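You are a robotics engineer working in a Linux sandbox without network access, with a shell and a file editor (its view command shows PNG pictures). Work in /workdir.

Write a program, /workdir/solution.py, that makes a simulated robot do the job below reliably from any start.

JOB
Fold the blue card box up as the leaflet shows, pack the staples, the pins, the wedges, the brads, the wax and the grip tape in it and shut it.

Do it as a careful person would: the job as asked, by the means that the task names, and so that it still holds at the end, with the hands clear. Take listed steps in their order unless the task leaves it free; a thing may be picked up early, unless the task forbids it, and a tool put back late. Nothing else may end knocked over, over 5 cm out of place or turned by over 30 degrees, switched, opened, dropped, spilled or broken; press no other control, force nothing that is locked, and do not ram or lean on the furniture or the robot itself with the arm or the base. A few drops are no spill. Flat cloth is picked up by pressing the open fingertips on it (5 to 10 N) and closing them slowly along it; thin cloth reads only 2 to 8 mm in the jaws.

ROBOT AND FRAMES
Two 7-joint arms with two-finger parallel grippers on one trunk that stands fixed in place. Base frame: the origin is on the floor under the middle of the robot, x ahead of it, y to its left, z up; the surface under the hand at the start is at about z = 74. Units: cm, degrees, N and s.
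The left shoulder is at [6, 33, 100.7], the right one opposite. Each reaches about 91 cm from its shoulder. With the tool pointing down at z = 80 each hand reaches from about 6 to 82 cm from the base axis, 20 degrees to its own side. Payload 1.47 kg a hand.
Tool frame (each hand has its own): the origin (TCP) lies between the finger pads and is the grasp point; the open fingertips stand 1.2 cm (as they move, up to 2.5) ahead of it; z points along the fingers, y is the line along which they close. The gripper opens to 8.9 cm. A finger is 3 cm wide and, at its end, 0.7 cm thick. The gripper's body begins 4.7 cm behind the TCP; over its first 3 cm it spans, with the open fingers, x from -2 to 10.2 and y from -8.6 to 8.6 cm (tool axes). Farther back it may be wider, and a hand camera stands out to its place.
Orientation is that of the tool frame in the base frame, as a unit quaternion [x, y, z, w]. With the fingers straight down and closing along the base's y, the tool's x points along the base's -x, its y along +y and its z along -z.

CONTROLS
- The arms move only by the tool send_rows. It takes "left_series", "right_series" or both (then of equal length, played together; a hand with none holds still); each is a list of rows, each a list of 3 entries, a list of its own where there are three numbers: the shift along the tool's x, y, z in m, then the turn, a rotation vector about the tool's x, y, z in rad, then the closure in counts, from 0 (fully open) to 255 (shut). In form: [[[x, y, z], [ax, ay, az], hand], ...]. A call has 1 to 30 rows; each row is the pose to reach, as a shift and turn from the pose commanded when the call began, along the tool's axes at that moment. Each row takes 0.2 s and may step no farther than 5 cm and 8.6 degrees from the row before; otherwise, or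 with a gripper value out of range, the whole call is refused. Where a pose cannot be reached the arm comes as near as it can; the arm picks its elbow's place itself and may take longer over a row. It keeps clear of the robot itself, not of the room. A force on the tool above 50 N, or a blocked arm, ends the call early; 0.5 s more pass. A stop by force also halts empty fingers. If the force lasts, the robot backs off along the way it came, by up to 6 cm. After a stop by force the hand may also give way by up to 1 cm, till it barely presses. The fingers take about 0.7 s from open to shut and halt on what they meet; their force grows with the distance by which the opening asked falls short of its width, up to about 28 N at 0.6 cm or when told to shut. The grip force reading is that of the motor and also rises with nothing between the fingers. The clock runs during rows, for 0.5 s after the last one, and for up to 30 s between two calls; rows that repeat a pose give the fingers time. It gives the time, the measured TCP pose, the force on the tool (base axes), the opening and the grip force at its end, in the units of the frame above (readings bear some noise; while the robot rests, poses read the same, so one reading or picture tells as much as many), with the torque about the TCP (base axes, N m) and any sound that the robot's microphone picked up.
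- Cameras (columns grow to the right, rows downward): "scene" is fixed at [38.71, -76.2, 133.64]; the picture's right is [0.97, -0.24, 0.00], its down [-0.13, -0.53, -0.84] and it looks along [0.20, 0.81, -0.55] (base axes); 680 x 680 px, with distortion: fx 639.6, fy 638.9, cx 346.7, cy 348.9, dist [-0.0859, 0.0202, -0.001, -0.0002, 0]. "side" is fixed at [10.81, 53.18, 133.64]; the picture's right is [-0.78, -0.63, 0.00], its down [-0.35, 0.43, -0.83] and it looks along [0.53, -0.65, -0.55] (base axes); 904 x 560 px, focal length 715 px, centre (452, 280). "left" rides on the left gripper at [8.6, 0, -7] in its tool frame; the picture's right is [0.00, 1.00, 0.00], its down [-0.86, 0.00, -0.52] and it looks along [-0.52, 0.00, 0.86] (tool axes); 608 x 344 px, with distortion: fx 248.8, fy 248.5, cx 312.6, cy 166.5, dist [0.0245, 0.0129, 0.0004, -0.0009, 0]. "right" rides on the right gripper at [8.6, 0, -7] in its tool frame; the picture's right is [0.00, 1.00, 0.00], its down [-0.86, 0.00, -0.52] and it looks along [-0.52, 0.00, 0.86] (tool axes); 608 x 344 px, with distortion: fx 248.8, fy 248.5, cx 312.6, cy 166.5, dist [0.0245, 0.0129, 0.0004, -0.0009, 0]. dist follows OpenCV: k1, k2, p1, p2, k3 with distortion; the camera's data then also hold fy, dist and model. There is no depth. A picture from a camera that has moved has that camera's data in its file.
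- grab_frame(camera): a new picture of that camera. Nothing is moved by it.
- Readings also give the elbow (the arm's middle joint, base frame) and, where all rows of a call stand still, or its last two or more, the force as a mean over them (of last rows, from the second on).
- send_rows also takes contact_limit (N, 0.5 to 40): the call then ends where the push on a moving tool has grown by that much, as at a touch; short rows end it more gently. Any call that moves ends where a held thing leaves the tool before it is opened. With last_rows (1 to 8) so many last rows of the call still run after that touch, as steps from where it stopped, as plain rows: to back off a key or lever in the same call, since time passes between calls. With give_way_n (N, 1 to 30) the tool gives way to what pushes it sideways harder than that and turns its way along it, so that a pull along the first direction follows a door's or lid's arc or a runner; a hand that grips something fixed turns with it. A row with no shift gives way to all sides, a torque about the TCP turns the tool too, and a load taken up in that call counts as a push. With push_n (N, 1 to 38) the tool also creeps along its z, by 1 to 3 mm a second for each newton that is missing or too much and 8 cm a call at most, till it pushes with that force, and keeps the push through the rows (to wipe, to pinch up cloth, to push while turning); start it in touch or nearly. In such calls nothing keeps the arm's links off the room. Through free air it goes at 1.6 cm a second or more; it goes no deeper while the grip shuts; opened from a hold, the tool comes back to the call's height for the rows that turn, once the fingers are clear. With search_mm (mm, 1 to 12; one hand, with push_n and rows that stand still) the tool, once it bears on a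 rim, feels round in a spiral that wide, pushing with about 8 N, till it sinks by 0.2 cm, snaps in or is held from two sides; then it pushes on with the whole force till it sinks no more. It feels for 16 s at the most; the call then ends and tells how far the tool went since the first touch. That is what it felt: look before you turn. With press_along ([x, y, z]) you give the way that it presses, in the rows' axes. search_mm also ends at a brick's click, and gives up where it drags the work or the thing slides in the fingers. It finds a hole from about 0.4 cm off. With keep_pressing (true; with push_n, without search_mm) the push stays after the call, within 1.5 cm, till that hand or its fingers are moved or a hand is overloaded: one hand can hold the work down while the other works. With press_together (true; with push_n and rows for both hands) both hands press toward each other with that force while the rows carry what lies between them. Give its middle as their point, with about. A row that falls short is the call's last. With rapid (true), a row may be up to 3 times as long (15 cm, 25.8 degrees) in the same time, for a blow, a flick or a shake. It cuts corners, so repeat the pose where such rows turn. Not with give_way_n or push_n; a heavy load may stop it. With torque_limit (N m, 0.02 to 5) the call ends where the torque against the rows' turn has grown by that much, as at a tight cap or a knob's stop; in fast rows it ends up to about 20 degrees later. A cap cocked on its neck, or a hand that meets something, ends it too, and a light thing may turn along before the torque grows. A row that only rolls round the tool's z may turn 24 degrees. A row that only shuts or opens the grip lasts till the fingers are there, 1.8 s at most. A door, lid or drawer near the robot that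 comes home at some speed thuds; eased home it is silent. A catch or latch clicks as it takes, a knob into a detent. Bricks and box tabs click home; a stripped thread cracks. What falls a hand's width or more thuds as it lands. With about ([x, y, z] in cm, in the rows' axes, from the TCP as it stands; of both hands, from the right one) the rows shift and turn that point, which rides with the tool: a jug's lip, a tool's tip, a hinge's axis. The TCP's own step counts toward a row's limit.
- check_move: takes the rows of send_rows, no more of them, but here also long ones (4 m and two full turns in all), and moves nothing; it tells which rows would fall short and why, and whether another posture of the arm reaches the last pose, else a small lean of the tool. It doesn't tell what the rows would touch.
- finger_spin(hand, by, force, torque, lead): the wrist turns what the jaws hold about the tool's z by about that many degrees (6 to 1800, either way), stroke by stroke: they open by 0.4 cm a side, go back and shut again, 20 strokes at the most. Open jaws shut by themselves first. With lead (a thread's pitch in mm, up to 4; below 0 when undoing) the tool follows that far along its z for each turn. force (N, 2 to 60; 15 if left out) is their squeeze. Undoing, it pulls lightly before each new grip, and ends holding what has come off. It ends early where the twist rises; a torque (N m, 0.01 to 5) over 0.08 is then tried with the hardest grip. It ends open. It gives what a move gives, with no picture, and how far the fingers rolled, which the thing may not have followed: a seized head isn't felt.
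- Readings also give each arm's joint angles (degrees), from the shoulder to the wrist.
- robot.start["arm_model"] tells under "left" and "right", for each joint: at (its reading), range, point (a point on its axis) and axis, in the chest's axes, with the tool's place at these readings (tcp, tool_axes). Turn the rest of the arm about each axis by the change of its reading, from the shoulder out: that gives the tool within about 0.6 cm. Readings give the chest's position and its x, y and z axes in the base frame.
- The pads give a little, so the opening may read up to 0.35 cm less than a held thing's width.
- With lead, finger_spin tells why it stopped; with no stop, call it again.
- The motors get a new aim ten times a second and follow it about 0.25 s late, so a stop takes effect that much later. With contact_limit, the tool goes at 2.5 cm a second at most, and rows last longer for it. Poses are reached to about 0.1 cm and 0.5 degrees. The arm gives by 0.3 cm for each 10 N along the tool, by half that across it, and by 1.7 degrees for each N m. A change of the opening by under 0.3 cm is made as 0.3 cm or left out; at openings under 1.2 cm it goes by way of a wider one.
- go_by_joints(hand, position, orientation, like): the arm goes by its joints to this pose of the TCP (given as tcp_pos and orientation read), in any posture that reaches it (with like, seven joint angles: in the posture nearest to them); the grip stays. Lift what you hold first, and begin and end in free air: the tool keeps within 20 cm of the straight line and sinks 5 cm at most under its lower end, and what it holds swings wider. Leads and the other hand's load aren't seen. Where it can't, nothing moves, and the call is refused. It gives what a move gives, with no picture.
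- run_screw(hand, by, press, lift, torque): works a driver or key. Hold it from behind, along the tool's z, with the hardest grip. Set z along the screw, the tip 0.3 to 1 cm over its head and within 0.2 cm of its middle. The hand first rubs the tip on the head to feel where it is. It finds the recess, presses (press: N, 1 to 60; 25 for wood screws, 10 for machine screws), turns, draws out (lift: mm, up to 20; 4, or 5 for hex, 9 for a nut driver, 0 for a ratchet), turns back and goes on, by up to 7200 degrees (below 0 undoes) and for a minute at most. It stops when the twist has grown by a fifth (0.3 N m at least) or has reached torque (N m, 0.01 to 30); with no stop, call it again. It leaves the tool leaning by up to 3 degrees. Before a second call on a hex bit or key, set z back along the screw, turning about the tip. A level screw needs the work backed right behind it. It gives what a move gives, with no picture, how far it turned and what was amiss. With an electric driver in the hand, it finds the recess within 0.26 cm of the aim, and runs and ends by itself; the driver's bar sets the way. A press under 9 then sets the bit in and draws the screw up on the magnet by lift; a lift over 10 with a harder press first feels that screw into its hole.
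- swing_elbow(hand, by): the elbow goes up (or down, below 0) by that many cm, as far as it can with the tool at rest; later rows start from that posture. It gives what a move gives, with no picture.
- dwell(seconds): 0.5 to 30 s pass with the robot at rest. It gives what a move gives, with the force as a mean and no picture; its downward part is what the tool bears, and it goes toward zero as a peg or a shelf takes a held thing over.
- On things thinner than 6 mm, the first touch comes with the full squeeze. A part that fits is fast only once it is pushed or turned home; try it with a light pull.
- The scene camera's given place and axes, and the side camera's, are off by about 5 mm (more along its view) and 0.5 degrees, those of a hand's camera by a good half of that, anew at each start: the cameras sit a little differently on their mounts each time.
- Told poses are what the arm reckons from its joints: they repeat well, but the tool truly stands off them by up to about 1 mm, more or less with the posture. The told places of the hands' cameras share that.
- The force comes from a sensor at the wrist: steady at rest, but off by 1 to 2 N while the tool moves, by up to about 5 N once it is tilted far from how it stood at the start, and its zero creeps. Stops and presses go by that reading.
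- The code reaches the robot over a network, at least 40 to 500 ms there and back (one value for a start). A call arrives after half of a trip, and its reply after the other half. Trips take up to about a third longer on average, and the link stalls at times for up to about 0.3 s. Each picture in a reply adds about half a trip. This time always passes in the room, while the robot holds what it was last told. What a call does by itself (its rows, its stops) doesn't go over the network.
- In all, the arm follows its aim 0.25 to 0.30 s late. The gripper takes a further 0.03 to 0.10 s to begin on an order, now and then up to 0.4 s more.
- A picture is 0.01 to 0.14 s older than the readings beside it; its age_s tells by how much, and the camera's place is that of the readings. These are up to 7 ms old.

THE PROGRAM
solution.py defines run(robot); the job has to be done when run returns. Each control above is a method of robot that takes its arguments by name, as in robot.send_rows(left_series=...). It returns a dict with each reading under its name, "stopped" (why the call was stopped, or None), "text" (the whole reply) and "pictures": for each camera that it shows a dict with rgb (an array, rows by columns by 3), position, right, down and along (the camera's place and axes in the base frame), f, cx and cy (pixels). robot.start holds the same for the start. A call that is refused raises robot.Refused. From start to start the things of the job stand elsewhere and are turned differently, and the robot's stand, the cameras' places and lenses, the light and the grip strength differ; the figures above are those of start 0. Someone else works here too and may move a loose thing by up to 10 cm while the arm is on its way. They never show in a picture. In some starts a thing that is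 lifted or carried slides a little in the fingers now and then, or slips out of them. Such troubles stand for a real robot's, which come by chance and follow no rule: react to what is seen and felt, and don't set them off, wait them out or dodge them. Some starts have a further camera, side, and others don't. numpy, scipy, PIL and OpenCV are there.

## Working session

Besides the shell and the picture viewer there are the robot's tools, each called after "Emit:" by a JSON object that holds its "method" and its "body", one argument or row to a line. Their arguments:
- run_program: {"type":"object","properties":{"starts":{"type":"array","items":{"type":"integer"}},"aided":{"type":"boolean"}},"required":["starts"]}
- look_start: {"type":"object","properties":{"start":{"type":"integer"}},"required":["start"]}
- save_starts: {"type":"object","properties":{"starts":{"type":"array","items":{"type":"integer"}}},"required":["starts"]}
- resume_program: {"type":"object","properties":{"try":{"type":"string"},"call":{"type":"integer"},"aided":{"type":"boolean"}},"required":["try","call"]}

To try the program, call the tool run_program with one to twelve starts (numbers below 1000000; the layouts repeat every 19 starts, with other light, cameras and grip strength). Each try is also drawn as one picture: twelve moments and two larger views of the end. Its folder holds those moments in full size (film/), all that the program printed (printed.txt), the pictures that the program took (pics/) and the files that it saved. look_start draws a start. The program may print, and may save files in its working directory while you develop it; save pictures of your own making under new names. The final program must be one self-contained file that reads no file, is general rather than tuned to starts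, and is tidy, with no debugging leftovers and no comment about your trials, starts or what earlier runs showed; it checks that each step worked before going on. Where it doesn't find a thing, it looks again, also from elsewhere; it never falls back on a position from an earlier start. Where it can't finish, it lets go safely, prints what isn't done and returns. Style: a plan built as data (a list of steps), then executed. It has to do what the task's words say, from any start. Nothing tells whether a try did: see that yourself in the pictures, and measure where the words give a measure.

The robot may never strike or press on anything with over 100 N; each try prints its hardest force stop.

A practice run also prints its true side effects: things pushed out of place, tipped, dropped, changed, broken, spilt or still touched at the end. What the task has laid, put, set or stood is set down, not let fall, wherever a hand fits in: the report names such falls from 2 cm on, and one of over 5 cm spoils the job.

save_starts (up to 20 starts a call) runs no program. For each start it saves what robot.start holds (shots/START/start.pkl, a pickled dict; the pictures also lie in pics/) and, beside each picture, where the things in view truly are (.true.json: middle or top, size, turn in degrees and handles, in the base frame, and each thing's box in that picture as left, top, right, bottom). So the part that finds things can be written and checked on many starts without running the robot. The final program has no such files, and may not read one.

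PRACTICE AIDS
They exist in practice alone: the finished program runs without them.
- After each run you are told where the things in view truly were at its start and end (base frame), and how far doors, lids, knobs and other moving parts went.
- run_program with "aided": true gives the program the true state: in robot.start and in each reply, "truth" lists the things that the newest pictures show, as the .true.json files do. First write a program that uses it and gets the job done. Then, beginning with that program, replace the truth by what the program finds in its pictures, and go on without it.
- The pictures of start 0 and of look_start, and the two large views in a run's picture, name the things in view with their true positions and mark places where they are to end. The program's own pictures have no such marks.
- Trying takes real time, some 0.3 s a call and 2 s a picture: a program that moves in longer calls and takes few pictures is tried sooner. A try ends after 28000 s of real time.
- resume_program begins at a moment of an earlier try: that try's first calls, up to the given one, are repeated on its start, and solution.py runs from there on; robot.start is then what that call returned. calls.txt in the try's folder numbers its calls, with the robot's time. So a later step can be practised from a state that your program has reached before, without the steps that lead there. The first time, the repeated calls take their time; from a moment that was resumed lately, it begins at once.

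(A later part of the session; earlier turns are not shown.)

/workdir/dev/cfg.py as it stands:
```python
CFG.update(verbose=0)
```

```bash
cd /workdir; cat src/e_job.py src/f_fold.py
```

```text
# ---------------------------------------------------------------------------- looking and holding

def watching(side, out=14, u=3, w=17):
    """Where a hand waits, with its camera on the box."""
    return Key([u, out * side, w], lean(OUT[side], dv=12 * side))


def raised(key, w):
    return key._replace(at=[*key.at[:2], w])


def on_front_wall(side, w, width, tilt=0):
    """Fingers astride the front wall; `tilt` tips the box up about that wall's foot."""
    c, s = cos_sin(tilt)
    return Key([-7.05 + 0.45 * c - w * s, 3.5 * side, 0.45 * s + w * c], lean(OUT[side], du=-tilt), width)


def on_lid_edge(side, width, angle=90):
    """Fingers astride the top of the lid, which stands at this angle to the table."""
    swing = rot(Y, 90 - angle)
    return Key([6.9, 0, 0.15] + swing @ [0, 4.8 * side, 16.25], swing @ lean(OUT[side], dv=30 * side), width)


class Job:
    """What the steps share: the arms, what has been seen and what is being held."""

    def __init__(self, robot):
        self.robot, self.arms, self.card = robot, Arms(robot), Card()
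        self.things = {name: [] for name in THINGS}  # Sightings, the likeliest first.
        self.packed = []
        self.surroundings = {}  # For a thing, a close view of it and the clutter in that.
        self.blocked = {name: [] for name in THINGS}  # Grasps at which the fingers did not get down.
        self.lid_hand = None  # The hand that holds the lid upright.
        self.way_back = []  # The keys that set a carried thing down again.
        self.first_yaw = 0  # How the blank lay.

    def view(self, camera):
        view = View(self.robot.grab_frame(camera=camera)['pictures'][camera], camera)
        view.remount(self.card.mounts[camera])
        return view

    def views(self, sides=NAME):
        return [self.view(camera) for camera in (*(NAME[side] for side in sides), 'scene')]

    def settle(self):
        """Lays the arms' frame on the box as last seen, and tells how far that moved it."""
        state, arms = self.card.state, self.arms
        corner = arms.origin + arms.axes @ (10 * X)
        before, arms.origin, arms.axes = arms.origin, np.array([state['x'], state['y'], TABLE]), rot(Z, state['yaw'])
        return max(np.linalg.norm(arms.origin - before), np.linalg.norm(arms.origin + arms.axes @ (10 * X) - corner))

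    def look(self, likely):
        """Stands the free hands back and measures the box; the creases in `likely` may have any angle."""
        card, free = self.card, [side for side in NAME if side != self.lid_hand]
        for attempt in range(4):
            back = 3 * (attempt // 2)
            posts = {side: watching(side, 14 + back, -4 if self.lid_hand else 3, 17 + 2 * back) for side in free}
            self.arms.travel({side: [post._replace(turn=self.arms.key(side).turn), post] for side, post in posts.items()}, rest=2)
            for side, post in posts.items():
                if self.arms.wound(side):
                    aloft = post._replace(at=self.arms.local(np.array([42, 26 * side, TABLE + 38])))
                    self.arms.travel({side: aloft})
                    self.robot.swing_elbow(hand=NAME[side], by=30)
                    self.arms.unwind(side, aloft)
                    self.arms.travel({side: post}, rest=2)
            views, before = self.views(free), dict(card.state)
            for span in (0, 13):
                card.state = {**before, **likely}
                if span:
                    card.search(views, span, 40)
                card.fit(views, [name for name in card.loose() if name not in likely])
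                card.state.update({crease: before[crease] for crease in likely})
                card.scan(views, likely)
                if card.fit(views, card.loose()) > 0.55:
                    if self.lid_hand or self.settle() < 2.5:
                        return views
                    break
            else:
                card.state = before
        raise Failed('the box cannot be made out')

    def check(self, folds):
        """Makes sure that creases were last seen between the least and most angles that `folds` gives."""
        for crease, (_, least, most) in folds.items():
            if not least <= self.card.state[crease] <= most:
                raise Failed(f'the {crease} is at {self.card.state[crease]:.0f} degrees')

    def glance(self, sides=NAME):
        """Makes sure from where the hands are that the box is still where they are going."""
        before = dict(self.card.state)
        views = self.views(sides)
        clear = self.card.fit(views) > 0.22
        moved = max(abs(self.card.state[name] - before[name]) / limit for name, limit in (('x', 0.5), ('y', 0.5), ('yaw', 2)))
        self.card.state = before
        if moved > 1 or not clear:
            raise Failed('the box has been moved')
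        return views

    def approach(self, keys):
        """Brings the hands over the box one by one, and down to keys just short of it."""
        for side, key in keys.items():
            self.arms.unwind(side, raised(key, 14))
        if self.arms.move(keys, step=2, rest=3, contact_limit=8):
            raise Failed('something is in the way')
        self.glance()

    def hold_down(self, side, force):
        """Presses the box on the table, and returns a function that lets the frame follow that hand."""
        arms = self.arms
        if not arms.press(side, force, 3.2):
            raise Failed('the box is not under the hand')
        offset = arms.origin - arms.pose(side)[0]

        def follow():
            arms.origin = np.array([*(arms.pose(side)[0] + offset)[:2], TABLE])
        return follow

    def peel(self, side, way, edge, angle, follow):
        """Lifts a flat flap by friction: a fingertip pushes that way against its edge and swings up with it.

        `edge` gives the finger's key for an angle and a distance from the crease.
        """
        arms, free = self.arms, self.arms.force(side)
        if not arms.press(side, 4, 1.15):
            # The table ends here, so the finger keeps level with it by itself.
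            arms.shift(side, 0.38 * Z, rest=2)
        if not arms.press(side, 16, 2.6, way):
            raise Failed('the edge of the card is not felt')
        follow()
        crease = edge(0, 0)
        radius = (crease.at - arms.key(side, crease.finger).at) @ way
        arms.move({side: [edge(turned, radius + turned / 300) for turned in range(5, angle + 1, 5)]}, rest=2)
        if np.linalg.norm(arms.force(side) - free) < 4:
            raise Failed('the card has slipped off the finger')

    def push(self, side, keys):
        """Bends card along these keys, which should not take much force."""
        if self.arms.move({side: keys}, step=0.5, rest=3, contact_limit=18):
            raise Failed('the card does not give')

    def pinch(self, side, key, thickness):
        """Closes the fingers on card of this thickness."""
        self.arms.move({side: key}, step=1.5)
        if abs(self.arms.grip(side, 0) - thickness) > 0.25 + 0.1 * thickness:
            raise Failed('the fingers have not closed on the card')

    def lift_off(self, *sides):
        """Opens what is shut on card and takes the hands straight up."""
        for side in filter(self.arms.pinching, sides):
            self.arms.grip(side, 4, rest=3)
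        keys = {side: self.arms.key(side) for side in sides}
        self.arms.move({side: [raised(key, key.at[2] + 2), raised(key, max(12, key.at[2] + 2))]
                        for side, key in keys.items()}, step=2)

    def set_back(self, side):
        """Sets down what a hand carries, where it came from."""
        arms = self.arms
        if side in arms.load:
            width, (*way, down) = arms.load[side], self.way_back
            arms.move({side: [raised(arms.key(side), way[0].at[2]), *way]}, step=2)
            arms.move({side: down}, step=0.4, rest=1, contact_limit=5)
            arms.load = {}
            arms.grip(side, width + 0.6)

    def lower_lid(self, side):
        """Let go of upright, the lid would spring back and shove the light tray away."""
        if side == self.lid_hand:
            self.lid_hand = None
            self.card.state.update({'back wall': 43, 'lid': 0})
            if self.arms.pinching(side) and np.linalg.norm(self.arms.key(side).at - on_lid_edge(side, 0).at) < 1:
                self.arms.move({side: [on_lid_edge(side, 0, angle) for angle in range(85, 54, -5)]})

    def draw_out(self, side):
        """Opens a hand that is shut on card, and draws it out of the work along its fingers."""
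        arms = self.arms
        if arms.pinching(side):
            arms.grip(side, 4, rest=3)
        key = arms.key(side)
        if key.at[2] < 11 or abs(key.at[1]) < 13 and key.at[2] < 18.5:
            key = key._replace(at=key.at - 7 * key.turn[:, 2])
            arms.move({side: [key, raised(key, max(key.at[2], 19))]}, step=1.5)

    def let_go(self):
        """Frees both hands as far as that can be done; the one that keeps the box in place goes last."""
        arms = self.arms
        first, last = sorted(NAME, key=lambda side: (arms.pinching(side), side == self.lid_hand and arms.tip(-side)[2] > 3,
                                                     -arms.tip(side)[2]))
        for side in (first, last, first):
            for action in (self.set_back, self.lower_lid, self.draw_out):
                try:
                    action(side)
                except (Failed, self.robot.Refused) as trouble:
                    print(f'Trouble in letting go: {trouble}')

    def note_things(self, views):
        """Keeps what the hands' pictures show of the things that are not yet packed."""
        seen = [(view, sightings(view)) for view in views if view.camera != 'scene']
        for name in THINGS:
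            places = [(place.doubt + np.linalg.norm(place.at - view.eye) / 100, place) for view, found in seen
                      for place in found[name] if np.linalg.norm(place.at - self.arms.origin) < 50]
            if places:
                self.things[name] = [place for _, place in sorted(places, key=lambda pair: pair[0])]

    def room(self, points):
        """How far these points on the table are from the nearest of the things."""
        places = [self.arms.local(found[0].at)[:2] for found in self.things.values() if found]
        return min((np.linalg.norm(place - point) - 2.5 for place in places for point in points), default=99)


# ---------------------------------------------------------------------------- folding

def find_blank(job):
    """Finds the flat blank and the things, and learns from it how the cameras sit on their mounts."""
    arms, card = job.arms, job.card
    sets = [[View(picture, camera) for camera, picture in job.robot.start['pictures'].items() if camera in card.mounts]]
    for side in sorted(NAME, key=lambda side: side * arms.tip(side)[1]):
        arms.unwind(side, Key([-3, 24 * side, 28], FAR))
    for u, v in ((1, 0), (-8, 10), (6, -10)):
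        arms.travel({side: Key([u, v + 14 * side, 30], lean(FAR, du=-31)) for side in NAME}, rest=2)
        sets.append(job.views())
        card.search(sets[-1], 20, 60)
        if card.fit(sets[-1]) > 0.25:
            break
    else:
        raise Failed('the blank is not to be seen')
    job.settle()
    for keys in ({side: Key([0, 15 * side, 19], lean(FAR, du=-25)) for side in NAME}, {side: watching(side) for side in NAME}):
        arms.travel(keys, rest=2)
        sets.append(job.views())
    card.search(sets[-1], 13, 40)
    card.fit(sets[-1])
    now, still = dict(card.state), []
    for views in sets:
        if card.fit(views) > 0.25 and math.hypot(card.state['x'] - now['x'], card.state['y'] - now['y']) < 1.5:
            still += views
        card.state = dict(now)
    if min(card.fit(still, calibrate=True) for _ in range(2)) < 0.5:
        raise Failed('the blank cannot be made out')
    job.settle()
    job.first_yaw = card.state['yaw']
    job.note_things(still)


def fold_side(job, s):
    """One hand holds the floor down; the other peels the side up by its edge, then bends it far over."""
    arms, upright, slanted = job.arms, lean(FAR, dv=6 * s), lean(FAR, dv=30 * s)
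    u = max(np.arange(-4, 4.1, 0.5), key=lambda u: min(1, job.room([(u - 1.5, 15 * s), (u + 1.5, 15 * s), (u, 16 * s)])) - 0.01 * abs(u))
    flat = job.card.state[f'{NAME[s]} side'] < 10

    def finger(v, w, turn=slanted):
        return Key([u, v * s, w], turn, 5, -s)

    def edge(angle, radius):
        c, si = cos_sin(angle)
        return finger(8.65 + radius * c, 0.05 + radius * si, upright)

    def face(angle):
        c, si = cos_sin(angle)
        return finger(8.65 + 3.5 * c + 0.15 * si, 0.2 + 3.5 * si - 0.15 * c)

    job.approach({s: finger(13.9, 0.8, upright if flat else slanted), -s: Key([u, s, 1.5], lean(FAR, dv=-35 * s))})
    free = arms.force(s)
    follow = job.hold_down(-s, 28)
    if flat:
        job.peel(s, -s * Y, edge, 45, follow)
        arms.move({s: [edge(40, 5), edge(25, 5.5)]}, step=0.6, rest=1)
        follow()
    job.push(s, [finger(14, 0.45), finger(12.6, 0.7), finger(11.3, 1.6), *map(face, range(50, 136, 5))])
    # The ears now come down on the flat card; pushed much harder, they would be bent backward.
    for angle in range(138, 154, 3):
        arms.move({s: face(angle)}, rest=3)
        if np.linalg.norm(arms.force(s) - free) > 8:
            break
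    job.robot.dwell(seconds=15)
    arms.move({s: [*map(face, (120, 100, 80, 60)), finger(13, 4), finger(13, 8)]})
    job.lift_off(s, -s)


def fold_ear(job, s, end):
    """Pushes the ear at the front (-1) or back (1) end round and pinches it against its side."""
    arms = job.arms
    gap = 3.05 if end < 0 else 2.35

    def fingers(u, inner, outer, w=1.1):
        return Key([end * u, inner * s, w], FAR, outer - inner, s)

    if end < 0:
        job.approach({s: fingers(12.4, 11.5, 13, 2.3), -s: Key([9.3, -3 * s, 1.3], FAR, 6)})
        job.hold_down(-s, 14)
    else:
        job.approach({s: fingers(12.4, 11.5, 13, 2.3), -s: on_front_wall(-s, 6.5, 4)})
        job.pinch(-s, on_front_wall(-s, 1.5, 4), 0.95)
    arms.move({s: [fingers(12.4, 9.9, 11.5, 2.2), fingers(11.9, 7.5, 11, 2.1), fingers(10.3, 5.9, 10.5), fingers(8.1, 4.8, 10.5),
                   fingers(6.5, 4.7, 10.3), fingers(5, 4.7, 9.2), fingers(2.2, 4.9, 8.9)]}, step=0.6, rest=1)
    arms.move({s: fingers(2.2, 8.85 - gap, 8.85)}, step=0.5, rest=8)
    arms.move({s: [fingers(3, 4.5, 10), fingers(4.5, 2, 10), fingers(4.5, 2, 10, 3)]}, step=0.7)
    job.lift_off(s)
    arms.travel({s: raised(fingers(4.5, 12, 14), 14)})
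    job.lift_off(-s)


def across(side, u, w, slant, width, finger, out=0):
    """The near (-1) or the far (1) finger of a hand that closes along u and leans toward the robot."""
    return Key([u, out * side, w], lean(OUT[-side], du=-slant), width, -finger * side)


def floor_holder(side):
    return Key([5, 0.5 * side, 1.7], lean(FAR, du=12, dv=20 * side))


def wall_folder(job):
    return job.arms.share_out(lambda side: across(side, -15, 7, 45, 4, 1), floor_holder)


def fold_front_wall(job):
    """Curls the inner wall up by its edge, which lets a finger under it to push the wall up."""
    arms, s = job.arms, wall_folder(job)

    def edge(angle, radius):
        c, si = cos_sin(angle)
        return across(s, -11.75 - radius * c, 0.05 + radius * si, 6, 7, -1)

    def under(u, w):
        return across(s, u, w, 35, 5, -1)

    def face(angle, radius=3.6):
        c, si = cos_sin(angle)
        return under(-6.9 - radius * c - 0.15 * si, 0.15 + radius * si - 0.15 * c)

    flat = sum(job.card.state[crease] for crease in ('front wall', 'wall top', 'inner wall')) < 10
    job.approach({s: raised(edge(0, 5.7), 0.8) if flat else under(-17.8, 0.8), -s: floor_holder(-s)})
    follow = job.hold_down(-s, 28)
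    if flat:
        job.peel(s, X, edge, 75, follow)
        arms.move({s: [edge(62, 5.2), edge(45, 5.6), edge(28, 6.2)]}, step=0.6, rest=1)
        follow()
    job.push(s, [under(-17.8, 0.5), under(-12.3, 0.5), under(-11.5, 0.9), face(25, 4.2), face(40, 3.8), *map(face, range(55, 96, 10))])
    arms.move({s: [face(70), face(45), under(-12, 2.5), under(-15, 4), under(-16, 10)]})
    job.lift_off(s, -s)


def fold_inner_wall(job):
    """Rolls the inner wall over the ears and holds it upright while the other hand presses its tabs home."""
    arms, s = job.arms, wall_folder(job)

    def finger(u, w, slant=45, width=5.4):
        return across(s, u, w, slant, width, 1, 4.6)

    def rolled(angle):
        """The far finger is on the inner wall at this angle to the table, and the near one backs the front wall."""
        (c, si), slant = cos_sin(angle), np.interp(angle, (-85, -55, 0, 45), (0, 18, 25, 45))
        return finger(-6.3 + 3.4 * c, 5.1 + 3.4 * si, slant, (0.9 + 3.4 * c) / cos_sin(slant)[0])

    def presser(u, v, w):
        return Key([u, -v * s, w], lean(OUT[-s], dv=-35 * s), 0, 0, 1.5)

    job.approach({s: finger(-15, 6.3), -s: floor_holder(-s)})
    follow = job.hold_down(-s, 20)
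    job.push(s, [finger(-11, 6.3), finger(-8, 6.8), finger(-5.8, 7.3)])
    for angles in ((45, 30, 15, 0), (-15, -30, -45), (-60, -75, -85)):
        follow()
        arms.move({s: [*map(rolled, angles)]}, step=0.4, rest=2)
    arms.move({s: across(s, -6.6, 1.7, 0, 1.2, 0, 4.6)}, rest=2)
    arms.grip(s, 0)
    job.lift_off(-s)
    arms.travel({-s: [presser(2, 8, 11), presser(-6.45, 8, 9), presser(-6.45, 7.2, 6)]}, rest=3)
    arms.sounds = ''
    if not arms.press(-s, 26, 2.5):
        raise Failed('the front wall is not under the fingers')
    arms.press(s, 28, 1.3)
    arms.press(-s, 10, 0.8)
    if 'click' not in arms.sounds:
        arms.grip(s, 1.3)
        arms.move({s: raised(arms.key(s), 2.3)}, rest=2)
        arms.grip(s, 0)
        arms.press(s, 36, 1.9)
    arms.move({-s: presser(-6.45, 7.2, 6), s: raised(arms.key(s), arms.tip(s)[2])}, step=0.5, rest=1)
    arms.grip(s, 4)
    arms.travel({-s: presser(-4, 14, 14)})
    job.lift_off(s)


def press_wall_top(job, s):
    """Presses on the double front wall over each of its tabs."""
    arms = job.arms
    for v in (4.6, -4.6):
        arms.move({s: [raised(arms.key(s), 6.5), Key([-7.5, v, 6.5], FAR), Key([-7.5, v, 5.6], FAR)]}, step=1.5, rest=3)
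        if not arms.press(s, 25, 2.2):
            raise Failed('the front wall is not under the fingers')
    job.lift_off(s)


def seat_tabs(job):
    """Presses the tabs all the way into their slots; they rise a little whenever the wall is pinched."""
    s = max(NAME, key=lambda side: job.arms.ease(side, Key([-7.5, 0, 5], FAR)))
    job.approach({s: Key([-7.5, 4.6, 6.5], FAR)})
    press_wall_top(job, s)


def behind_lid(angle, up, v, behind, tilt=0):
    """A point behind the straight back wall and lid at this angle to the table, `up` cm from their crease."""
    (c, s), (ct, st) = cos_sin(angle), cos_sin(tilt)
    return np.array([-7.05 + 13.95 * ct - 0.15 * st + (up + 4.8) * c + behind * s, v,
                     13.95 * st + 0.15 * ct + (up + 4.8) * s - behind * c])


def turn_box(job, sides, angle):
    """Turns the box on the spot, with the hands that hold it."""
    keys = {side: job.arms.key(side) for side in sides}
    turns = [rot(Z, part) for part in np.linspace(0, angle, 16)]
    job.arms.move({side: [key._replace(at=turn @ key.at, turn=turn @ key.turn) for turn in turns]
                   for side, key in keys.items()}, step=3, rest=2)
    job.card.state['yaw'] += angle
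    job.settle()


def raise_lid(job, s):
    """The other hand tips the box up by its front, so that hand s gets under the lid and swings it up."""
    arms, state = job.arms, job.card.state
    rest, tilt = state['back wall'], 18 if state['back wall'] < 18 else 0
    v = s * (6.2 + 3.95 * max(0, cos_sin(state[f'{NAME[s]} wing'])[0]))

    def finger(angle, behind, slant, width, tilt=0, v=v):
        return Key(behind_lid(angle, 6.5, v, behind, tilt), lean(OUT[s], dv=slant * s), width, s, -1.5)

    job.approach({-s: on_front_wall(-s, 6.5, 4)})
    job.pinch(-s, on_front_wall(-s, 1.5, 4), 0.95)
    start = finger(rest + tilt, 3.3, 40, 7, tilt)
    arms.travel({-s: [on_front_wall(-s, 1.5, 0, t) for t in np.linspace(0, tilt, 7)],
                 s: [watching(s, 17), start._replace(at=[start.at[0], 17 * s, 14])]})
    arms.move({s: [start._replace(at=start.at + [0, 4.5 * s, 0]), start]}, rest=1)
    shares = np.linspace(0, 1, 12)
    arms.move({-s: [on_front_wall(-s, 1.5, 0, tilt * (1 - t)) for t in shares],
               s: [finger(50 * t + (rest + tilt) * (1 - t), 2.5 - 1.3 * t, 40 + 10 * t, 7, tilt * (1 - t)) for t in shares]}, step=3, rest=1)
    arms.move({s: [finger(50 + 47 * t, 1.2 - 1.05 * t, 50, 7 - 2.2 * t) for t in shares]}, rest=8)
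    arms.move({s: [Key([7, v - 0.65 * s, 14.5], lean(OUT[s], dv=40 * s), 4.8, s, -1.5),
                   Key([7, 7.5 * s, 17], lean(OUT[s], dv=30 * s), 4.8, s, -1.5),
                   Key([7, 4.8 * s, 16.4], lean(OUT[s], dv=30 * s), 4.8, s)]}, rest=1)
    arms.move({s: on_lid_edge(s, 0)._replace(finger=s)}, step=0.3, rest=6)
    job.pinch(s, on_lid_edge(s, 0), 0.4)
    job.lid_hand = s
    job.card.state.update({'back wall': 82, 'lid': 8, 'tuck': 0})
    if abs(state['yaw']) > 12:
        # Both arms can work on the lid only while it roughly faces the robot.
        turn_box(job, NAME, math.copysign(5, state['yaw']) - state['yaw'])
    job.lift_off(-s)


def leave_lid(job, s):
    job.arms.grip(s, 4, rest=3)
    job.arms.move({s: [on_lid_edge(s, 4)._replace(at=at) for at in ([6.9, 9 * s, 23.5], [6.9, 15 * s, 22])]}, step=2)


def hold_lid(job, s):
    """Sees to it that hand s is the one that holds the lid upright."""
    if job.lid_hand is None:
        raise_lid(job, s)
    elif job.lid_hand != s:
        job.arms.travel({s: [on_lid_edge(s, 4)._replace(at=at) for at in ([6.9, 15 * s, 22], [6.9, 9 * s, 23.5])]})
        job.pinch(s, on_lid_edge(s, 4), 0.4)
        job.lid_hand = s
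        leave_lid(job, -s)


def fold_back_wall(job):
    raise_lid(job, job.arms.share_out(lambda side: Key([18, 10 * side, 2], lean(OUT[side], dv=40 * side)),
                                      lambda side: on_front_wall(side, 1.5, 0, 18), RIGHT))


def fold_wing(job, s):
    """Sweeps a wing in and pinches it against the lid, which the other hand holds."""
    arms = job.arms
    hold_lid(job, -s)
    turn = lean(OUT[s], dv=60 * s)

    def finger(u, v, width, w=12.45):
        return Key([u, v * s, w], turn, width, -s, -1.5)

    def swept(angle):
        c, si = cos_sin(angle)
        radius, behind = np.interp(angle, (80, 110), (3, 3.5)), 0.7 * abs(c) - 0.45
        return finger(6.9 - radius * si + behind * c, 8.15 + radius * c + behind * si, 0)

    arms.unwind(s, finger(0, 18, 0, 18))
    arms.travel({s: [finger(4, 16, 0, 17.5), finger(10, 15, 0), finger(10, 11.15, 0)]})
    arms.move({s: [*map(swept, range(0, 136, 9))]}, step=0.5, rest=2)
    arms.move({s: [*map(swept, (110, 90, 70)), finger(4, 11.5, 0), finger(4.1, 11.5, 3.6)]}, rest=3)
    arms.move({s: [finger(4.1, 7.5, 3.6), finger(4.2, 6.5, 3.1), finger(4.4, 4.3, 2.7), finger(5.55, 4.3, 1.5)]}, step=0.4, rest=8)
    arms.move({s: [finger(3.5, 4.3, 4), finger(1.5, 5.5, 6.5)]}, step=0.6, rest=1)
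    arms.move({s: finger(1.5, 14, 6.5, 16.5)}, step=2)


def fold_tuck(job):
    """Takes the tuck in the fingers and turns it over while the lid sinks back."""
    arms = job.arms
    # A wing that has sprung partly out again shows only once the lid leans back.
    for side in [side for side in NAME if not job.lid_hand and job.card.state[f'{NAME[side]} wing'] < 78]:
        fold_wing(job, side)
        job.look({f'{NAME[side]} wing': 91})

    def on_tuck(angle, fold, width=0, out=1.5, finger=0, side=None):
        swing, side = rot(Y, 90 - angle - fold), side or s
        return Key(behind_lid(angle, 12.75, 0, 0) + swing @ [0, 3.5 * side, out], swing @ lean(OUT[side], dv=30 * side), width, finger)

    s = arms.share_out(lambda side: on_tuck(36, 105, side=side), lambda side: on_front_wall(side, 1.5, 0), job.lid_hand)
    hold_lid(job, s)
    arms.travel({-s: [on_front_wall(-s, 16, 4)._replace(at=[-6.6, -10 * s, 16]), on_front_wall(-s, 7, 4)]})
    job.pinch(-s, on_front_wall(-s, 1.5, 4), 0.95)
    arms.move({s: [on_lid_edge(s, 1.8)._replace(finger=s), on_tuck(90, 0, 1.8, finger=s)]}, step=0.5, rest=1)
    arms.move({s: on_tuck(90, 0)}, step=0.4, rest=4)
    job.pinch(s, on_tuck(90, 0), 0.4)
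    arms.move({s: [on_tuck(90 - 54 * t, 105 * t) for t in np.linspace(0, 1, 16)]}, rest=2)
    arms.move({s: [on_tuck(36 + 10 * t, 105 - 45 * t) for t in np.linspace(0, 1, 6)]}, rest=1)
    arms.grip(s, 4, rest=3)
    job.lid_hand = None
    away = on_tuck(46, 60, 4, 7)
    arms.move({s: [away, away._replace(at=[12, 17 * s, 22])]}, step=1.5)
    job.lift_off(-s)


def turn_back(job):
    """Turns the box back to how it lay, so that its lid hangs over none of the things."""
    angle = job.first_yaw - job.card.state['yaw']
    if abs(angle) > 5:
        s = max(NAME, key=lambda side: job.arms.ease(side, on_front_wall(side, 1.5, 0)))
        job.approach({s: on_front_wall(s, 6.5, 4)})
        job.pinch(s, on_front_wall(s, 1.5, 4), 0.95)
        turn_box(job, [s], angle)
        job.lift_off(s)
```

```bash
cd /workdir; cat src/g_pack.py; cat dev/b; cat dev/wrap.py
```

```text
# ---------------------------------------------------------------------------- packing and shutting

# Balls that fill the hand: their middles in the tool's frame and their radii.
HAND_BALLS = np.array([(0, 3.6, 0, 1.7), (0, -3.6, 0, 1.7), (0, 5.6, -3.7, 2), (0, -5.6, -3.7, 2),
                       (0, 0, -8, 5.3), (8.5, 0, -8, 2.8), (-4, 0, -10, 2.8)])
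SEARCH = ((-2, 17, 22), (12, 20, 27), (-12, 14, 24), (4, 27, 26))


def in_tray(points):
    return np.all(np.abs(np.asarray(points)[..., :2]) < (6.2, 8.45), -1)


def crowding(job, name, key):
    """How much of the ground under the open fingers at this key is taken up, as far as that is known."""
    under = key.at + np.array([(x, finger * (key.width / 2 + y), -0.4) for finger in (1, -1)
                               for x in (-1.6, -0.8, 0, 0.8, 1.6) for y in (0.2, 0.7, 1.2)]) @ key.turn.T
    taken = np.zeros(len(under), bool)
    if in_tray(key.at):
        taken |= ~in_tray(under)
        for other in job.packed:
            taken |= np.all(np.abs(under[:, :2] - THINGS[other].slot) < (2.3, THINGS[other].width / 2), 1)
    elif name in job.surroundings:
        view, mask = job.surroundings[name]
        taken |= sample(mask, view.project(job.arms.origin + under @ job.arms.axes.T)) > 0.5
    return taken.mean() + 0.2 * sum(abs(key.turn[:, 1] @ old.turn[:, 1]) > 0.8 and key.width >= old.width
                                    for old in job.blocked[name])


def plan_grasp(job, name, place, present=None):
    """The hand and key that take a thing with most room round them, or else the `present` ones."""
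    arms, thing, at = job.arms, THINGS[name], job.arms.local(place.at)
    card = np.vstack([RIMS[panel] @ turn.T + shift for panel, (turn, shift) in panel_frames(job.card.state).items()])
    others = [arms.local(found[0].at) for other, found in job.things.items() if found and other not in (name, *job.packed)]
    yaw = place.yaw - job.card.state['yaw']

    def cost(side, key):
        origin, turn, _ = arms.tool(key)
        balls = origin + HAND_BALLS[:, :3] @ turn.T
        room = min((np.linalg.norm(balls[:, None] - card, axis=2) - HAND_BALLS[:, 3:]).min(),
                   *(np.linalg.norm(arms.local(balls[:2]) - other, axis=1).min() - 3.5 for other in others), 1.5)
        roll = abs(arms.wrist_roll(side, key))
        awkward = (0.5 * max(0, balls[5, 0] - 66) + 0.005 * roll + 2 * max(0, roll - 158)
                   + 20 * max(0, 1.5 - arms.spare_reach(side, key)) + 10 * max(0, -side * at[1]))
        kept = bool(present) and side == present[0] and np.trace(key.turn.T @ present[1].turn) > 2.95
        return awkward - 4 * room + 25 * crowding(job, name, key) - 0.8 * key.width - 1.5 * kept

    if thing.patch == 'white':
        turns = [(yaw + half + off, 0.5 * abs(off)) for half in (0, 180) for off in (0, -8, 8, -16, 16)]
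    else:
        turns = [(angle, 0) for angle in range(0, 360, 15)]
    choices = [(side, Key([*at[:2], 0.9 + 0.3 * in_tray(at)], rot(Z, angle) @ FAR, thing.width + play), askew)
               for side in NAME for angle, askew in turns for play in (2.4, 1.2, 0.6)]
    return min(choices, key=lambda choice: cost(*choice[:2]) + choice[2])[:2]


def lane(key, side, start, end):
    """The keys by which a hand gets from over a thing to beside the tray, clear of the lid, at these heights."""
    u, v, _ = key.at
    if in_tray(key.at):
        return [raised(key, max(start, 7.2)), raised(key, max(end, 7.2))]
    if u < -12:
        return [raised(key, start), key._replace(at=[max(u, -16), np.clip(v, -17, 17), end])]
    side = math.copysign(1, v) if abs(v) > 8 else side
    inward = np.max(HAND_BALLS[:, 3] - side * HAND_BALLS[:, :3] @ key.turn[1])
    out = side * max(abs(v), 10.5 + inward if u > 4 else 0)
    return [key._replace(at=at) for at in ([u, v, start], [u, out, start], [min(u, 2), out, start], [min(u, 2), 17 * side, end])]


def hover_over(job, name, place):
    """Follows a sighting up from close by.  Returns the hand and its grasp, or None if nothing is there."""
    arms = job.arms
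    s, key = plan_grasp(job, name, place)
    arms.travel({-s: watching(-s, 21)})
    way = lane(key, s, 10, 16)[::-1]
    arms.unwind(s, way[0])
    arms.travel({s: way})
    low = 5.6 if in_tray(key.at) else 4
    for w in (9, low, low, low):
        if arms.move({s: raised(key, w)}, step=2, rest=3, contact_limit=8):
            raise Failed(f'something is in the way to the {name}')
        view = job.view(NAME[s])
        near = [found for found in sightings(view, 0.3 * in_tray(key.at))[name] if found.doubt < 1.1 and np.linalg.norm(found.at - place.at) < 12]
        if not near:
            break
        place = min(near, key=lambda found: found.doubt)
        job.things[name] = [place]
        if w == 9:
            job.surroundings[name] = view, clutter(view)
        hand, better = plan_grasp(job, name, place, (s, key))
        shift = np.linalg.norm(np.subtract(better.at, key.at))
        if hand != s or shift > 3 or np.trace(better.turn.T @ key.turn) < 2.5:
            break
        key = better
        if w == low and shift < 0.7:
            return s, key
    arms.travel({s: lane(arms.key(s), s, 10, 16)})
    return None


def find(job, name):
    """Hovers over a thing, looking for it from several places if it is not where it was seen."""
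    for post in (None, *SEARCH):
        if post:
            u, v, w = post
            job.arms.travel({side: watching(side, 18) for side in NAME})
            job.arms.travel({side: Key([u, v * side, w], lean(FAR, du=-31)) for side in NAME}, rest=2)
            job.note_things([job.view(camera) for camera in NAME.values()])
        for _ in range(2):
            grasp = job.things[name] and hover_over(job, name, job.things[name].pop(0))
            if grasp:
                return grasp
    raise Failed(f'the {name} cannot be found')


def pack(job, name):
    """Takes a thing by its sides and sets it down in its slot on the box's floor."""
    arms, thing = job.arms, THINGS[name]
    s, key = find(job, name)
    if in_tray(key.at) and len(job.blocked[name]) > 1:
        # It has dropped into the box, where the fingers find no room to take it again.
        job.packed.append(name)
        return job.lift_off(s)
    arms.move({s: raised(key, arms.key(s).at[2])}, rest=1)
    if arms.move({s: key}, step=0.5, rest=1, contact_limit=5):
        job.blocked[name].append(key)
        raise Failed(f'the fingers do not get round the {name}')
    if abs(arms.grip(s, thing.width - 0.7) - thing.width) > 0.3:
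        arms.grip(s, key.width)
        job.blocked[name].append(key)
        raise Failed(f'the {name} is not in the fingers')
    arms.load, key = {s: thing.width}, key._replace(width=thing.width - 0.7)
    way = lane(key, s, 4.2, 4.2)
    way.append(raised(way[-1], 7.2))
    over = Key([*thing.slot, 7.2], FAR, key.width)
    job.way_back = [way[0], key]
    arms.move({s: way}, step=2.5)
    job.way_back = [*reversed(way), key]
    arms.move({s: [way[-1]._replace(turn=FAR), over]}, step=2.5, rest=3)
    view = job.glance()[0 if s == LEFT else 1]
    offsets = [arms.local(found.at) - over.at for found in sightings(view, 6.3)[name]]
    off = min((offset[0] for offset in offsets if abs(offset[1]) < 1), key=abs, default=0)
    down = over._replace(at=[thing.slot[0] - np.clip(off, -1.2, 1.2), thing.slot[1], 3.6])
    arms.move({s: [raised(down, 7.2), down]}, step=1.5, rest=2, contact_limit=5)
    arms.move({s: raised(down, 0.6)}, step=0.3, rest=1, contact_limit=3)
    if arms.tip(s)[2] > 3.3:
        raise Failed(f'the {name} does not get down into the box')
    arms.load = {}
    arms.grip(s, thing.width + 0.5)
    arms.move({s: raised(arms.key(s), 4.5)}, step=1.5)
    arms.move({s: raised(arms.key(s), 9)._replace(width=7)}, step=2, rest=3)
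    lying = [found for found in sightings(job.view(NAME[s]), 0.3)[name] if np.linalg.norm(arms.local(found.at)[:2] - thing.slot) < 1.5]
    arms.travel({s: raised(arms.key(s), 14)})
    if not lying:
        job.things[name] = []
        raise Failed(f'the {name} is not seen in its place')
    job.packed.append(name)


def on_lid(angle, up, behind):
    """A point behind the lid while that leans forward by `angle` from the upright back wall."""
    c, s = cos_sin(angle)
    return 6.9 - up * s + behind * c, 4.95 + up * c + behind * s


def shut_lid(job):
    """One hand brings the lid over; the other backs the front wall, then guides the tuck in behind it."""
    arms, state = job.arms, job.card.state
    rest = min(state['back wall'], 80)

    def lifter(s, angle, back=0.0, v=4):
        share = (90 - angle) / (90 - rest)
        at = behind_lid(angle, 12.75, v * s, 0) + [0.15 + back + 0.3 * share, 0, -1.2]
        return Key(at, lean(FAR, du=-10 * share, dv=35 * s), 0, 0, -1.5)

    s = max(NAME, key=lambda side: arms.spare_reach(side, lifter(side, rest, 2)))

    def pusher(angle, up, force=2, slant=0):
        share = max(0, 1 - angle / 35)
        u, w = on_lid(angle, up, 0.15 - force / 20)
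        return Key([u, 4 * s * share, w], lean(FAR, du=slant, dv=35 * s * share), 0, 0, -1.5)

    def fence(u, w, slant=8):
        return Key([u, 0, w], lean(NEAR, du=-slant), 5, 0, -1.5)

    arms.unwind(s, lifter(s, rest)._replace(at=[8, 15 * s, 17]))
    arms.unwind(-s, fence(-11, 14, 30))
    arms.travel({s: lifter(s, rest, 2, 15), -s: fence(-9.5, 4, 30)}, rest=2)
    job.glance()
    arms.move({s: lifter(s, rest, 2)}, step=1.5)
    arms.move({-s: fence(-7.1, 4, 30)}, step=0.5)
    arms.move({s: [lifter(s, angle) for angle in np.linspace(rest, 90, 11)]}, rest=1)
    arms.move({s: [pusher(angle, 11.4 - angle / 35) for angle in range(0, 36, 5)]}, rest=1)
    arms.move({s: [pusher(42, 8, 2.5), pusher(48, 5.5, 4, 10), pusher(55, 5, 4, 10), pusher(60, 5, 4, 10)]}, step=0.5, rest=1)
    arms.move({-s: [fence(-10, 4, 30), fence(-10, 7.5)]})
    arms.move({-s: [fence(-7.5, 7.3), fence(-6.5, 6.5), fence(-5.6, 6.1)]}, step=0.3, rest=1)
    arms.move({s: [pusher(angle, 5, 7, 10) for angle in (62, 64, 66, 68)],
               -s: [fence(-5.6, w) for w in (5.95, 5.8, 5.65, 5.5)]}, rest=2)
    arms.move({s: [pusher(angle, 5, 8, 10) for angle in (71, 74, 77)]}, step=0.2, rest=3)
    arms.move({-s: [fence(-7, 5.7), fence(-11, 6.5)]}, step=0.5)
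    arms.move({s: [pusher(angle, 5, 6, 90 - angle) for angle in (80, 84, 88, 90)]}, step=0.2, rest=2)
    arms.travel({-s: [fence(-12, 12), watching(-s, 19, -6)]})
    arms.move({s: [Key([3, 0, 7], FAR), Key([-4, 0, 7], FAR), Key([-4, 0, 5.9], FAR)]}, rest=3)
    arms.move({s: Key([-4, 0, 5.0], FAR)}, step=0.3)
    job.robot.dwell(seconds=10)
    press_wall_top(job, s)


# ---------------------------------------------------------------------------- the plan

# `folds` gives for creases the angle at which the step should leave them, and the least and most that will do.
# `locks` names the creases that stay square from then on.
Step = namedtuple('Step', 'title action details folds locks', defaults=((), {}, ()))
TRIES = 5

PLAN = [
    Step('find the blank', find_blank),
    *(Step(f'fold the {NAME[s]} side up', fold_side, (s,), {f'{NAME[s]} side': (84, 75, 100)}) for s in NAME),
    *(Step(f'fold the {NAME[s]} front ear in', fold_ear, (s, -1), {f'{NAME[s]} front ear': (88, 79, 121)}) for s in NAME),
    Step('fold the front wall up', fold_front_wall, (), {'front wall': (42, 33, 70), 'wall top': (10, -20, 90), 'inner wall': (15, -20, 121)}),
    Step('fold the inner wall in', fold_inner_wall, (), {'front wall': (90, 78, 102), 'wall top': (90, 0, 180), 'inner wall': (90, 0, 180)},
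         ('left side', 'right side', 'left front ear', 'right front ear', 'front wall', 'wall top', 'inner wall')),
    Step('press the tabs home', seat_tabs),
    *(Step(f'fold the {NAME[s]} back ear in', fold_ear, (s, 1), {f'{NAME[s]} back ear': (90, 80, 121)}) for s in NAME),
    Step('fold the back wall up', fold_back_wall, (), {'back wall': (82, 70, 100), 'lid': (8, -10, 25)}),
    *(Step(f'fold the {NAME[s]} wing in', fold_wing, (s,), {f'{NAME[s]} wing': (91, 25, 180)}) for s in NAME),
    Step('fold the tuck in', fold_tuck, (), {'back wall': (46, 25, 75), 'lid': (0, -15, 25), 'tuck': (54, 46, 100),
                                             'left wing': (91, 78, 121), 'right wing': (91, 78, 121)}),
    Step('turn the box back', turn_back),
    Step('press the tabs home again', seat_tabs),
    *(Step(f'pack the {name}', pack, (name,)) for name in THINGS),
    Step('shut the lid', shut_lid, (), {'back wall': (88, 83, 96), 'lid': (90, 84, 99), 'tuck': (90, 70, 121)}),
]


def likely_angles(folds):
    return {crease: likely for crease, (likely, _, _) in folds.items()}


def perform(job, step):
    """Does a step and checks it by looking."""
    step.action(job, *step.details)
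    job.look(likely_angles(step.folds))
    job.check(step.folds)


def recover(job, step):
    """Frees the hands and looks at the box anew.  Tells whether the step's folds are made after all."""
    job.let_go()
    if step.action is find_blank:
        return False
    try:
        job.note_things(job.look(likely_angles(step.folds)))
        job.check(step.folds)
    except (Failed, job.robot.Refused):
        return False
    return bool(step.folds) and step.action not in (fold_wing, shut_lid)


def succeeds(job, step):
    for _ in range(TRIES):
        try:
            perform(job, step)
            return True
        except (Failed, job.robot.Refused) as trouble:
            print(f'Trouble in "{step.title}": {trouble}')
        if recover(job, step):
            return True
    return False


def run(robot):
    job = Job(robot)
    for number, step in enumerate(PLAN):
        if not succeeds(job, step):
            print('Not done:', '; '.join(step.title for step in PLAN[number:]))
            return
        job.card.lock(step.locks)
    print('The box is folded, packed and shut.')
#!/bin/bash
# usage: dev/b "verbose=1, stop=5"   (dev build)   |   dev/b final
cd /workdir
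if [ "$1" = final ]; then cat src/[a-z]_*.py > solution.py; else echo "CFG.update($1)" > dev/cfg.py; cat src/[a-z]_*.py dev/wrap.py > solution.py; fi
python3 -m py_compile solution.py


# ============================ DEV WRAPPER (not in the final program)
import pickle, glob, time as _time, os, sys, traceback
CFG = dict(verbose=0, pics=1, stop=99, resume=None)
exec(open('/workdir/dev/cfg.py').read())
np.set_printoptions(precision=2, suppress=True, linewidth=200)
import builtins
_log = open('log.txt', 'w')
def print(*a, **k):
    text = ' '.join(map(str, a)); _log.write(text + '\n'); _log.flush()
    if ('INJECTED' in text or text.startswith('   at call')) and CFG.get('faults'): return
    if text.startswith('    #') and CFG['verbose'] < 2: return
    if CFG['verbose'] or not (text.startswith('  [') or 'BOX MOVED' in text or 'heard' in text and 'click' in text): builtins.print(text)
class Proxy:
    def __init__(s, robot):
        s.r, s.start, s.Refused, s.n, s.t, s.truth, s.heard = robot, robot.start, robot.Refused, 0, 0, {}, []
        s.note(robot.start)
    def note(s, rep):
        s.t = rep.get('time', s.t)
        for t in rep.get('truth', []) or []: s.truth[t['name'].replace('blue card box ', '').replace('lid wing','wing').replace('lid front flap','tuck').replace('lid flap','tuck')] = (s.n, t)
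        for t in rep.get('truth', []) or []:
            if 'card box' not in t['name'] and 'centre' in t:
                old = s.__dict__.setdefault('was', {}).get(t['name']); c = np.array(t['centre']); s.was[t['name']] = (s.n, c)
                if old and np.linalg.norm(old[1] - c) > .6 and c[2] < 75.1 and old[1][2] < 75.1: print(f"   {t['name']} moved in calls {old[0]}..{s.n} by", c - old[1])
        b = s.truth.get('blue card box')
        if b and b[0] == s.n:
            b = np.array([*b[1]['centre'], b[1]['yaw'] / 5])
            if 'box' in s.__dict__ and np.abs(b - s.box).max() > CFG.get('moved', 1.2): print(f'   BOX MOVED [{s.n}] t={s.t}', (b - s.box) * [1, 1, 1, 5])
            s.box = b
        if rep.get('heard'): print(f'   heard[{s.n}]', rep['heard'])
        if rep.get('stopped') and CFG['verbose'] and ('left the tool' not in rep['stopped'] or CFG['verbose'] > 1): print(f'   stop[{s.n}]', rep['stopped'][:150])
        for k in rep:
            if 'out of reach' in k and rep[k] != 'row 1': print(f'   reach[{s.n}]', k, rep[k], rep['left_joint angles'], rep['right_joint angles'])
    def __getattr__(s, name):
        def call(**k):
            s.n += 1
            rep = getattr(s.r, name)(**k); s.note(rep); return rep
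        return call
NV = [0]
def overlay(card, v):
    im = np.ascontiguousarray(v.rgb[:, :, ::-1].astype(np.uint8)); fr = panel_frames(card.state)
    for o in outlines(fr, v): cv2.polylines(im, [np.round(np.clip(o,-3000,3000) * 8).astype(np.int32)], True, (0, 255, 255), 1, cv2.LINE_AA, 3)
    if v.camera == 'scene':
        c = v.project(np.array([card.state['x'] + 3, card.state['y'], TABLE + 6]))
        x, y = int(np.clip(c[0] - 152, 0, 680 - 304)), int(np.clip(c[1] - 100, 0, 680 - 172))
        im = cv2.resize(im[y:y + 172, x:x + 304], (608, 344))
    return im
def keep(job, views, tag):
    if not CFG['pics']: return
    NV[0] += 1
    pickle.dump((dict(job.card.state), dict(job.card.mounts), [(v.camera, {**v.picture, 'rgb': cv2.imencode('.png', np.asarray(v.picture['rgb'], np.uint8))[1]}) for v in views],
                 {k: t for k, (n, t) in job.robot.truth.items() if n > job.robot.n - 3}, tag), open(f'p{NV[0]:03d}.pkl', 'wb'))
    ims = [overlay(job.card, v) for v in views]
    while len(ims) < 3: ims.insert(0, 0 * ims[0])
    im = np.hstack(ims); cv2.putText(im, f'{NV[0]} {tag}', (5, 20), 0, 0.7, (0, 0, 255), 2)
    cv2.imwrite(f'v{NV[0]:03d}.jpg', im)
SH = lambda n: ''.join(w[0] for w in n.split()) if ' ' in n else n
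def report(job):
    st, T, n = job.card.state, job.robot.truth, job.robot.n
    out = ''
    b = T.get('blue card box')
    if b and b[0] > n - 4:
        b = b[1]; out += f" err({st['x']-b['centre'][0]:.1f},{st['y']-b['centre'][1]:.1f},{(st['yaw']-b['yaw']-90+180)%360-180:.0f})"
    out += f" at({st['x']:.0f},{st['y']:.0f},{st['yaw']:.0f})"
    for c in CREASES:
        t = T.get(c); t = t[1]['now'] if t and t[0] > n - 4 else None
        if (st[c] > 3 and st[c] != 90) or (t is not None and abs(t - st[c]) > 4): out += f" {SH(c)}={st[c]:.0f}" + (f"/{t:.0f}" if t is not None else '')
    return out
_views, _fit, _look, _glance, _move, _pinch, _grip = Job.views, Card.fit, Job.look, Job.glance, Arms.move, Job.pinch, Arms.grip
LAST = {}
_unwind = Arms.unwind
def unwind(arms, side, key):
    _unwind(arms, side, key)
    if CFG['verbose'] > 1: print('    unwind', NAME[side], arms.read(side, 'joint angles').round())
Arms.unwind = unwind
def views(job, sides=NAME): LAST['v'] = _views(job, sides); return LAST['v']
def fit(card, *a, **k): LAST['q'] = _fit(card, *a, **k); LAST['s'] = dict(card.state); return LAST['q']
def look(job, *a, **k):
    try: return _look(job, *a, **k)
    finally:
        keep(job, LAST['v'], 'look ' + LAST['step']); print(f"{'  ' if LAST['q'] > .62 else ' ?'}[{job.robot.n} t={job.robot.t:.0f} v{NV[0]}] {LAST['step']}: q={LAST['q']:.2f}" + report(job))
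def glance(job, *a, **k):
    bad = True
    try: r = _glance(job, *a, **k); bad = False; return r
    finally:
        if bad or CFG['verbose']:
            keep(job, LAST['v'], 'glance ' + LAST['step'])
            print(f"   glance v{NV[0]} q={LAST['q']:.2f} d=", np.array([LAST['s'][n] - job.card.state[n] for n in ('x', 'y', 'yaw')]))
def move(arms, goals, *a, **k):
    who = sys._getframe(1).f_code.co_name
    if CFG.get('weak_wing') and who == 'fold_wing' and k.get('step') == 0.4:
        CFG['weak_wing'] -= 1; print('   weak wing'); s, ks = next(iter(goals.items())); goals = {s: ks[:2]}
    if who == 'pack' and k.get('step') == 2.5 and k.get('rest') == 3 and CFG.get('drop', {}).get(LAST['step'][9:]):
        at, yaw = CFG['drop'].pop(LAST['step'][9:]); s, ks = next(iter(goals.items())); print('   dropping at', at)
        _move(arms, {s: [ks[0], ks[1]._replace(at=[*at[:2], 7.2], turn=rot(Z, yaw) @ FAR), ks[1]._replace(at=at, turn=rot(Z, yaw) @ FAR)]}, step=2.5, rest=1)
        load, arms.load = arms.load, {}
        _move(arms, {s: arms.key(s)._replace(width=5)}, rest=3); _move(arms, {s: arms.key(s)._replace(width=ks[1].width)}, rest=3); arms.load = load; arms.check_load()
    r = _move(arms, goals, *a, **k)
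    if 1:
        fr = sys._getframe(1)
        while fr.f_code.co_name in ('travel', 'shift', 'grip', 'move', 'press'): fr = fr.f_back
        print(f'    #{arms.robot.n} {fr.f_code.co_name}:{fr.f_lineno}', *(f"{NAME[s][0]} {arms.tip(s)} d{arms.tip(s)-arms.key(s).at} F{arms.force(s).round(0)} w{arms.width(s):.2f} g{float(arms.read(s,'finger_force')):.0f}" for s in NAME))
    if CFG.get('trace'):
        fr = sys._getframe(1)
        while fr.f_code.co_name in ('travel', 'shift', 'grip', 'move', 'push', 'press'): fr = fr.f_back
        if fr.f_code.co_name in CFG['trace']:
            ims = []; n0 = arms.robot.n
            for cam in CFG.get('cams', ['scene']):
                if cam in NAME: cam = NAME[cam]
                v = View(arms.robot.r.grab_frame(camera=cam)['pictures'][cam], cam) if 0 else None
                rep = arms.robot.grab_frame(camera=cam); v = View(rep['pictures'][cam], cam); im = v.rgb[:, :, ::-1].astype(np.uint8)
                if cam in ('scene', 'side'):
                    c = v.project(arms.origin + arms.axes @ CFG.get('focus', [-7, 0, 4])); x, y = int(np.clip(c[0] - 100, 0, im.shape[1] - 200)), int(np.clip(c[1] - 86, 0, im.shape[0] - 172))
                    im = cv2.resize(im[y:y + 172, x:x + 200], (400, 344), interpolation=cv2.INTER_CUBIC)
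                ims.append(im)
            NT[0] += 1; im = np.hstack(ims); cv2.putText(im, f'{NT[0]}', (5, 20), 0, 0.7, (0, 0, 255), 2); cv2.imwrite(f't{NT[0]:03d}.jpg', im)
            T = arms.robot.truth
            print(f'      t{NT[0]}', *(f"{SH(c)}={T[c][1]['now']:.0f}" for c in CREASES if c in T and T[c][0] > n0 and c in CFG.get('show', CREASES)), 'box', arms.local(np.array(T['blue card box'][1]['centre'])).round(1), T['blue card box'][1].get('tilt'))
    return r
NT = [0]
Job.views, Card.fit, Job.look, Job.glance, Arms.move = views, fit, look, glance, move
import random
_play = Arms.play
FAULT = {}
COUNTS_ = dict(fold_side=23, fold_ear=10, fold_front_wall=24, fold_inner_wall=23, seat_tabs=8, fold_back_wall=12, fold_wing=10, fold_tuck=12, turn_back=5, pack=14, shut_lid=18)
def play(arms, paths, limits):
    if FAULT.get('in') is not None:
        FAULT['in'] -= 1
        if FAULT['in'] < 0:
            FAULT['in'] = None
            n = len(next(iter(paths.values()))); k = RNG.randrange(n) + 1
            _play(arms, {s: p[:k] for s, p in paths.items()}, limits)
            fr = sys._getframe(1)
            while fr.f_code.co_name not in COUNTS_ and fr.f_code.co_name != 'raise_lid' and fr.f_back: fr = fr.f_back
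            raise Failed(f'INJECTED {fr.f_code.co_name}:{fr.f_lineno} {k}/{n} [{arms.robot.n}]')
    return _play(arms, paths, limits)
Arms.play = play
_check_look = Job.look
def look2(job, *a, **k):
    FAULT['in'] = None
    return _check_look(job, *a, **k)
Job.look = look2
RNG = random.Random()
_perform = perform
def perform(job, step):
    i = PLAN.index(step); LAST['step'] = step.title.replace('fold the ', '')
    if i >= CFG['stop']: raise SystemExit
    if i and LAST.get('saved') != i:
        LAST['saved'] = i
        d = {k: v for k, v in job.__dict__.items() if k not in ('robot', 'arms', 'card', 'way_back', 'surroundings')}; d['blocked'] = {n: [] for n in THINGS}
        a = {k: v for k, v in job.arms.__dict__.items() if k != 'robot'}; a['reply'] = {k: v for k, v in a['reply'].items() if k != 'pictures'}
        d['things'] = {n: [tuple(s) for s in v] for n, v in d['things'].items()}
        pickle.dump((i, d, a, job.card.__dict__), open(f'st{job.robot.n}.pkl', 'wb'))
    LAST['n', i] = LAST.get(('n', i), 0) + 1
    if LAST['n', i] > CFG.get('tries', 9): raise SystemExit
    FAULT['in'] = None
    if CFG.get('faults') and LAST['n', i] == 1 and step.action.__name__ in COUNTS_ and RNG.random() < CFG['faults'].get(step.action.__name__, CFG['faults'][0]):
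        FAULT['in'] = RNG.randrange(2, COUNTS_[step.action.__name__])
    try: _perform(job, step)
    except Failed: print(f'   at call {job.robot.n}, step from {max(int(f[2:-4]) for f in glob.glob("st*.pkl") + ["st0.pkl"])}, v{NV[0]}:', '>'.join(f'{f.name}:{f.lineno}' for f in traceback.extract_tb(sys.exc_info()[2])[2:])); raise
_run, _Job = run, Job
def run(robot):
    global Job, PLAN
    RNG.seed(str(robot.start['left_tcp_pos']) + str(robot.start['pictures']['scene']['position'] if 'scene' in robot.start.get('pictures', {}) else '') + str(CFG.get('seed')))
    p = Proxy(robot); t0 = _time.time()
    if CFG['resume'] and robot.start.get('time', 1) > 0:
        name, call = CFG['resume']
        i, d, a, c = pickle.load(open(glob.glob(f'/workdir/runs/{name}*/st{call}.pkl')[0], 'rb'))
        p.start = pickle.load(open('/workdir/shots/0/start.pkl', 'rb')); p.n = call
        job = _Job(p); d['things'] = {n: [Sighting(*s) for s in v] for n, v in d['things'].items()}
        job.__dict__.update(d); job.arms.__dict__.update(a); job.card.__dict__.update(c)
        Job = lambda r: job
        if 'blocked' not in d: i += (i >= 7) + (i >= 14)
        if CFG.get('step'): i = CFG['step']
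        if 'first_yaw' not in d: job.first_yaw = c['state']['yaw'] - d['turned']
        if CFG.get('at'):
            p.n = CFG['at']; job.arms.reply = robot.start; job.arms.aim = {s: (*job.arms.pose(s), job.arms.width(s)) for s in NAME}; LAST['step'] = 'relook'
            print(*(f'{NAME[s]} {job.arms.tip(s)} F{job.arms.force(s)} w{job.arms.width(s)}' for s in NAME)); job.let_go(); job.look(likely_angles(PLAN[i].folds))
        full = list(PLAN); PLAN[:i] = [Step(f'skip{k}', lambda job: None) for k in range(i)]
        inner = globals()['perform']
        globals()['perform'] = lambda job, step: None if step.title.startswith('skip') else inner(job, step)
    try: _run(p)
    except SystemExit: pass
    except Exception: traceback.print_exc(file=sys.stdout)
    print('end:', *(f"{SH(c)}={p.truth[c][1]['now']:.0f}" for c in ('back wall', 'lid', 'tuck', 'wall top') if c in p.truth))
    print(f'calls {p.n} sim {p.t:.0f} real {_time.time()-t0:.0f}')
```

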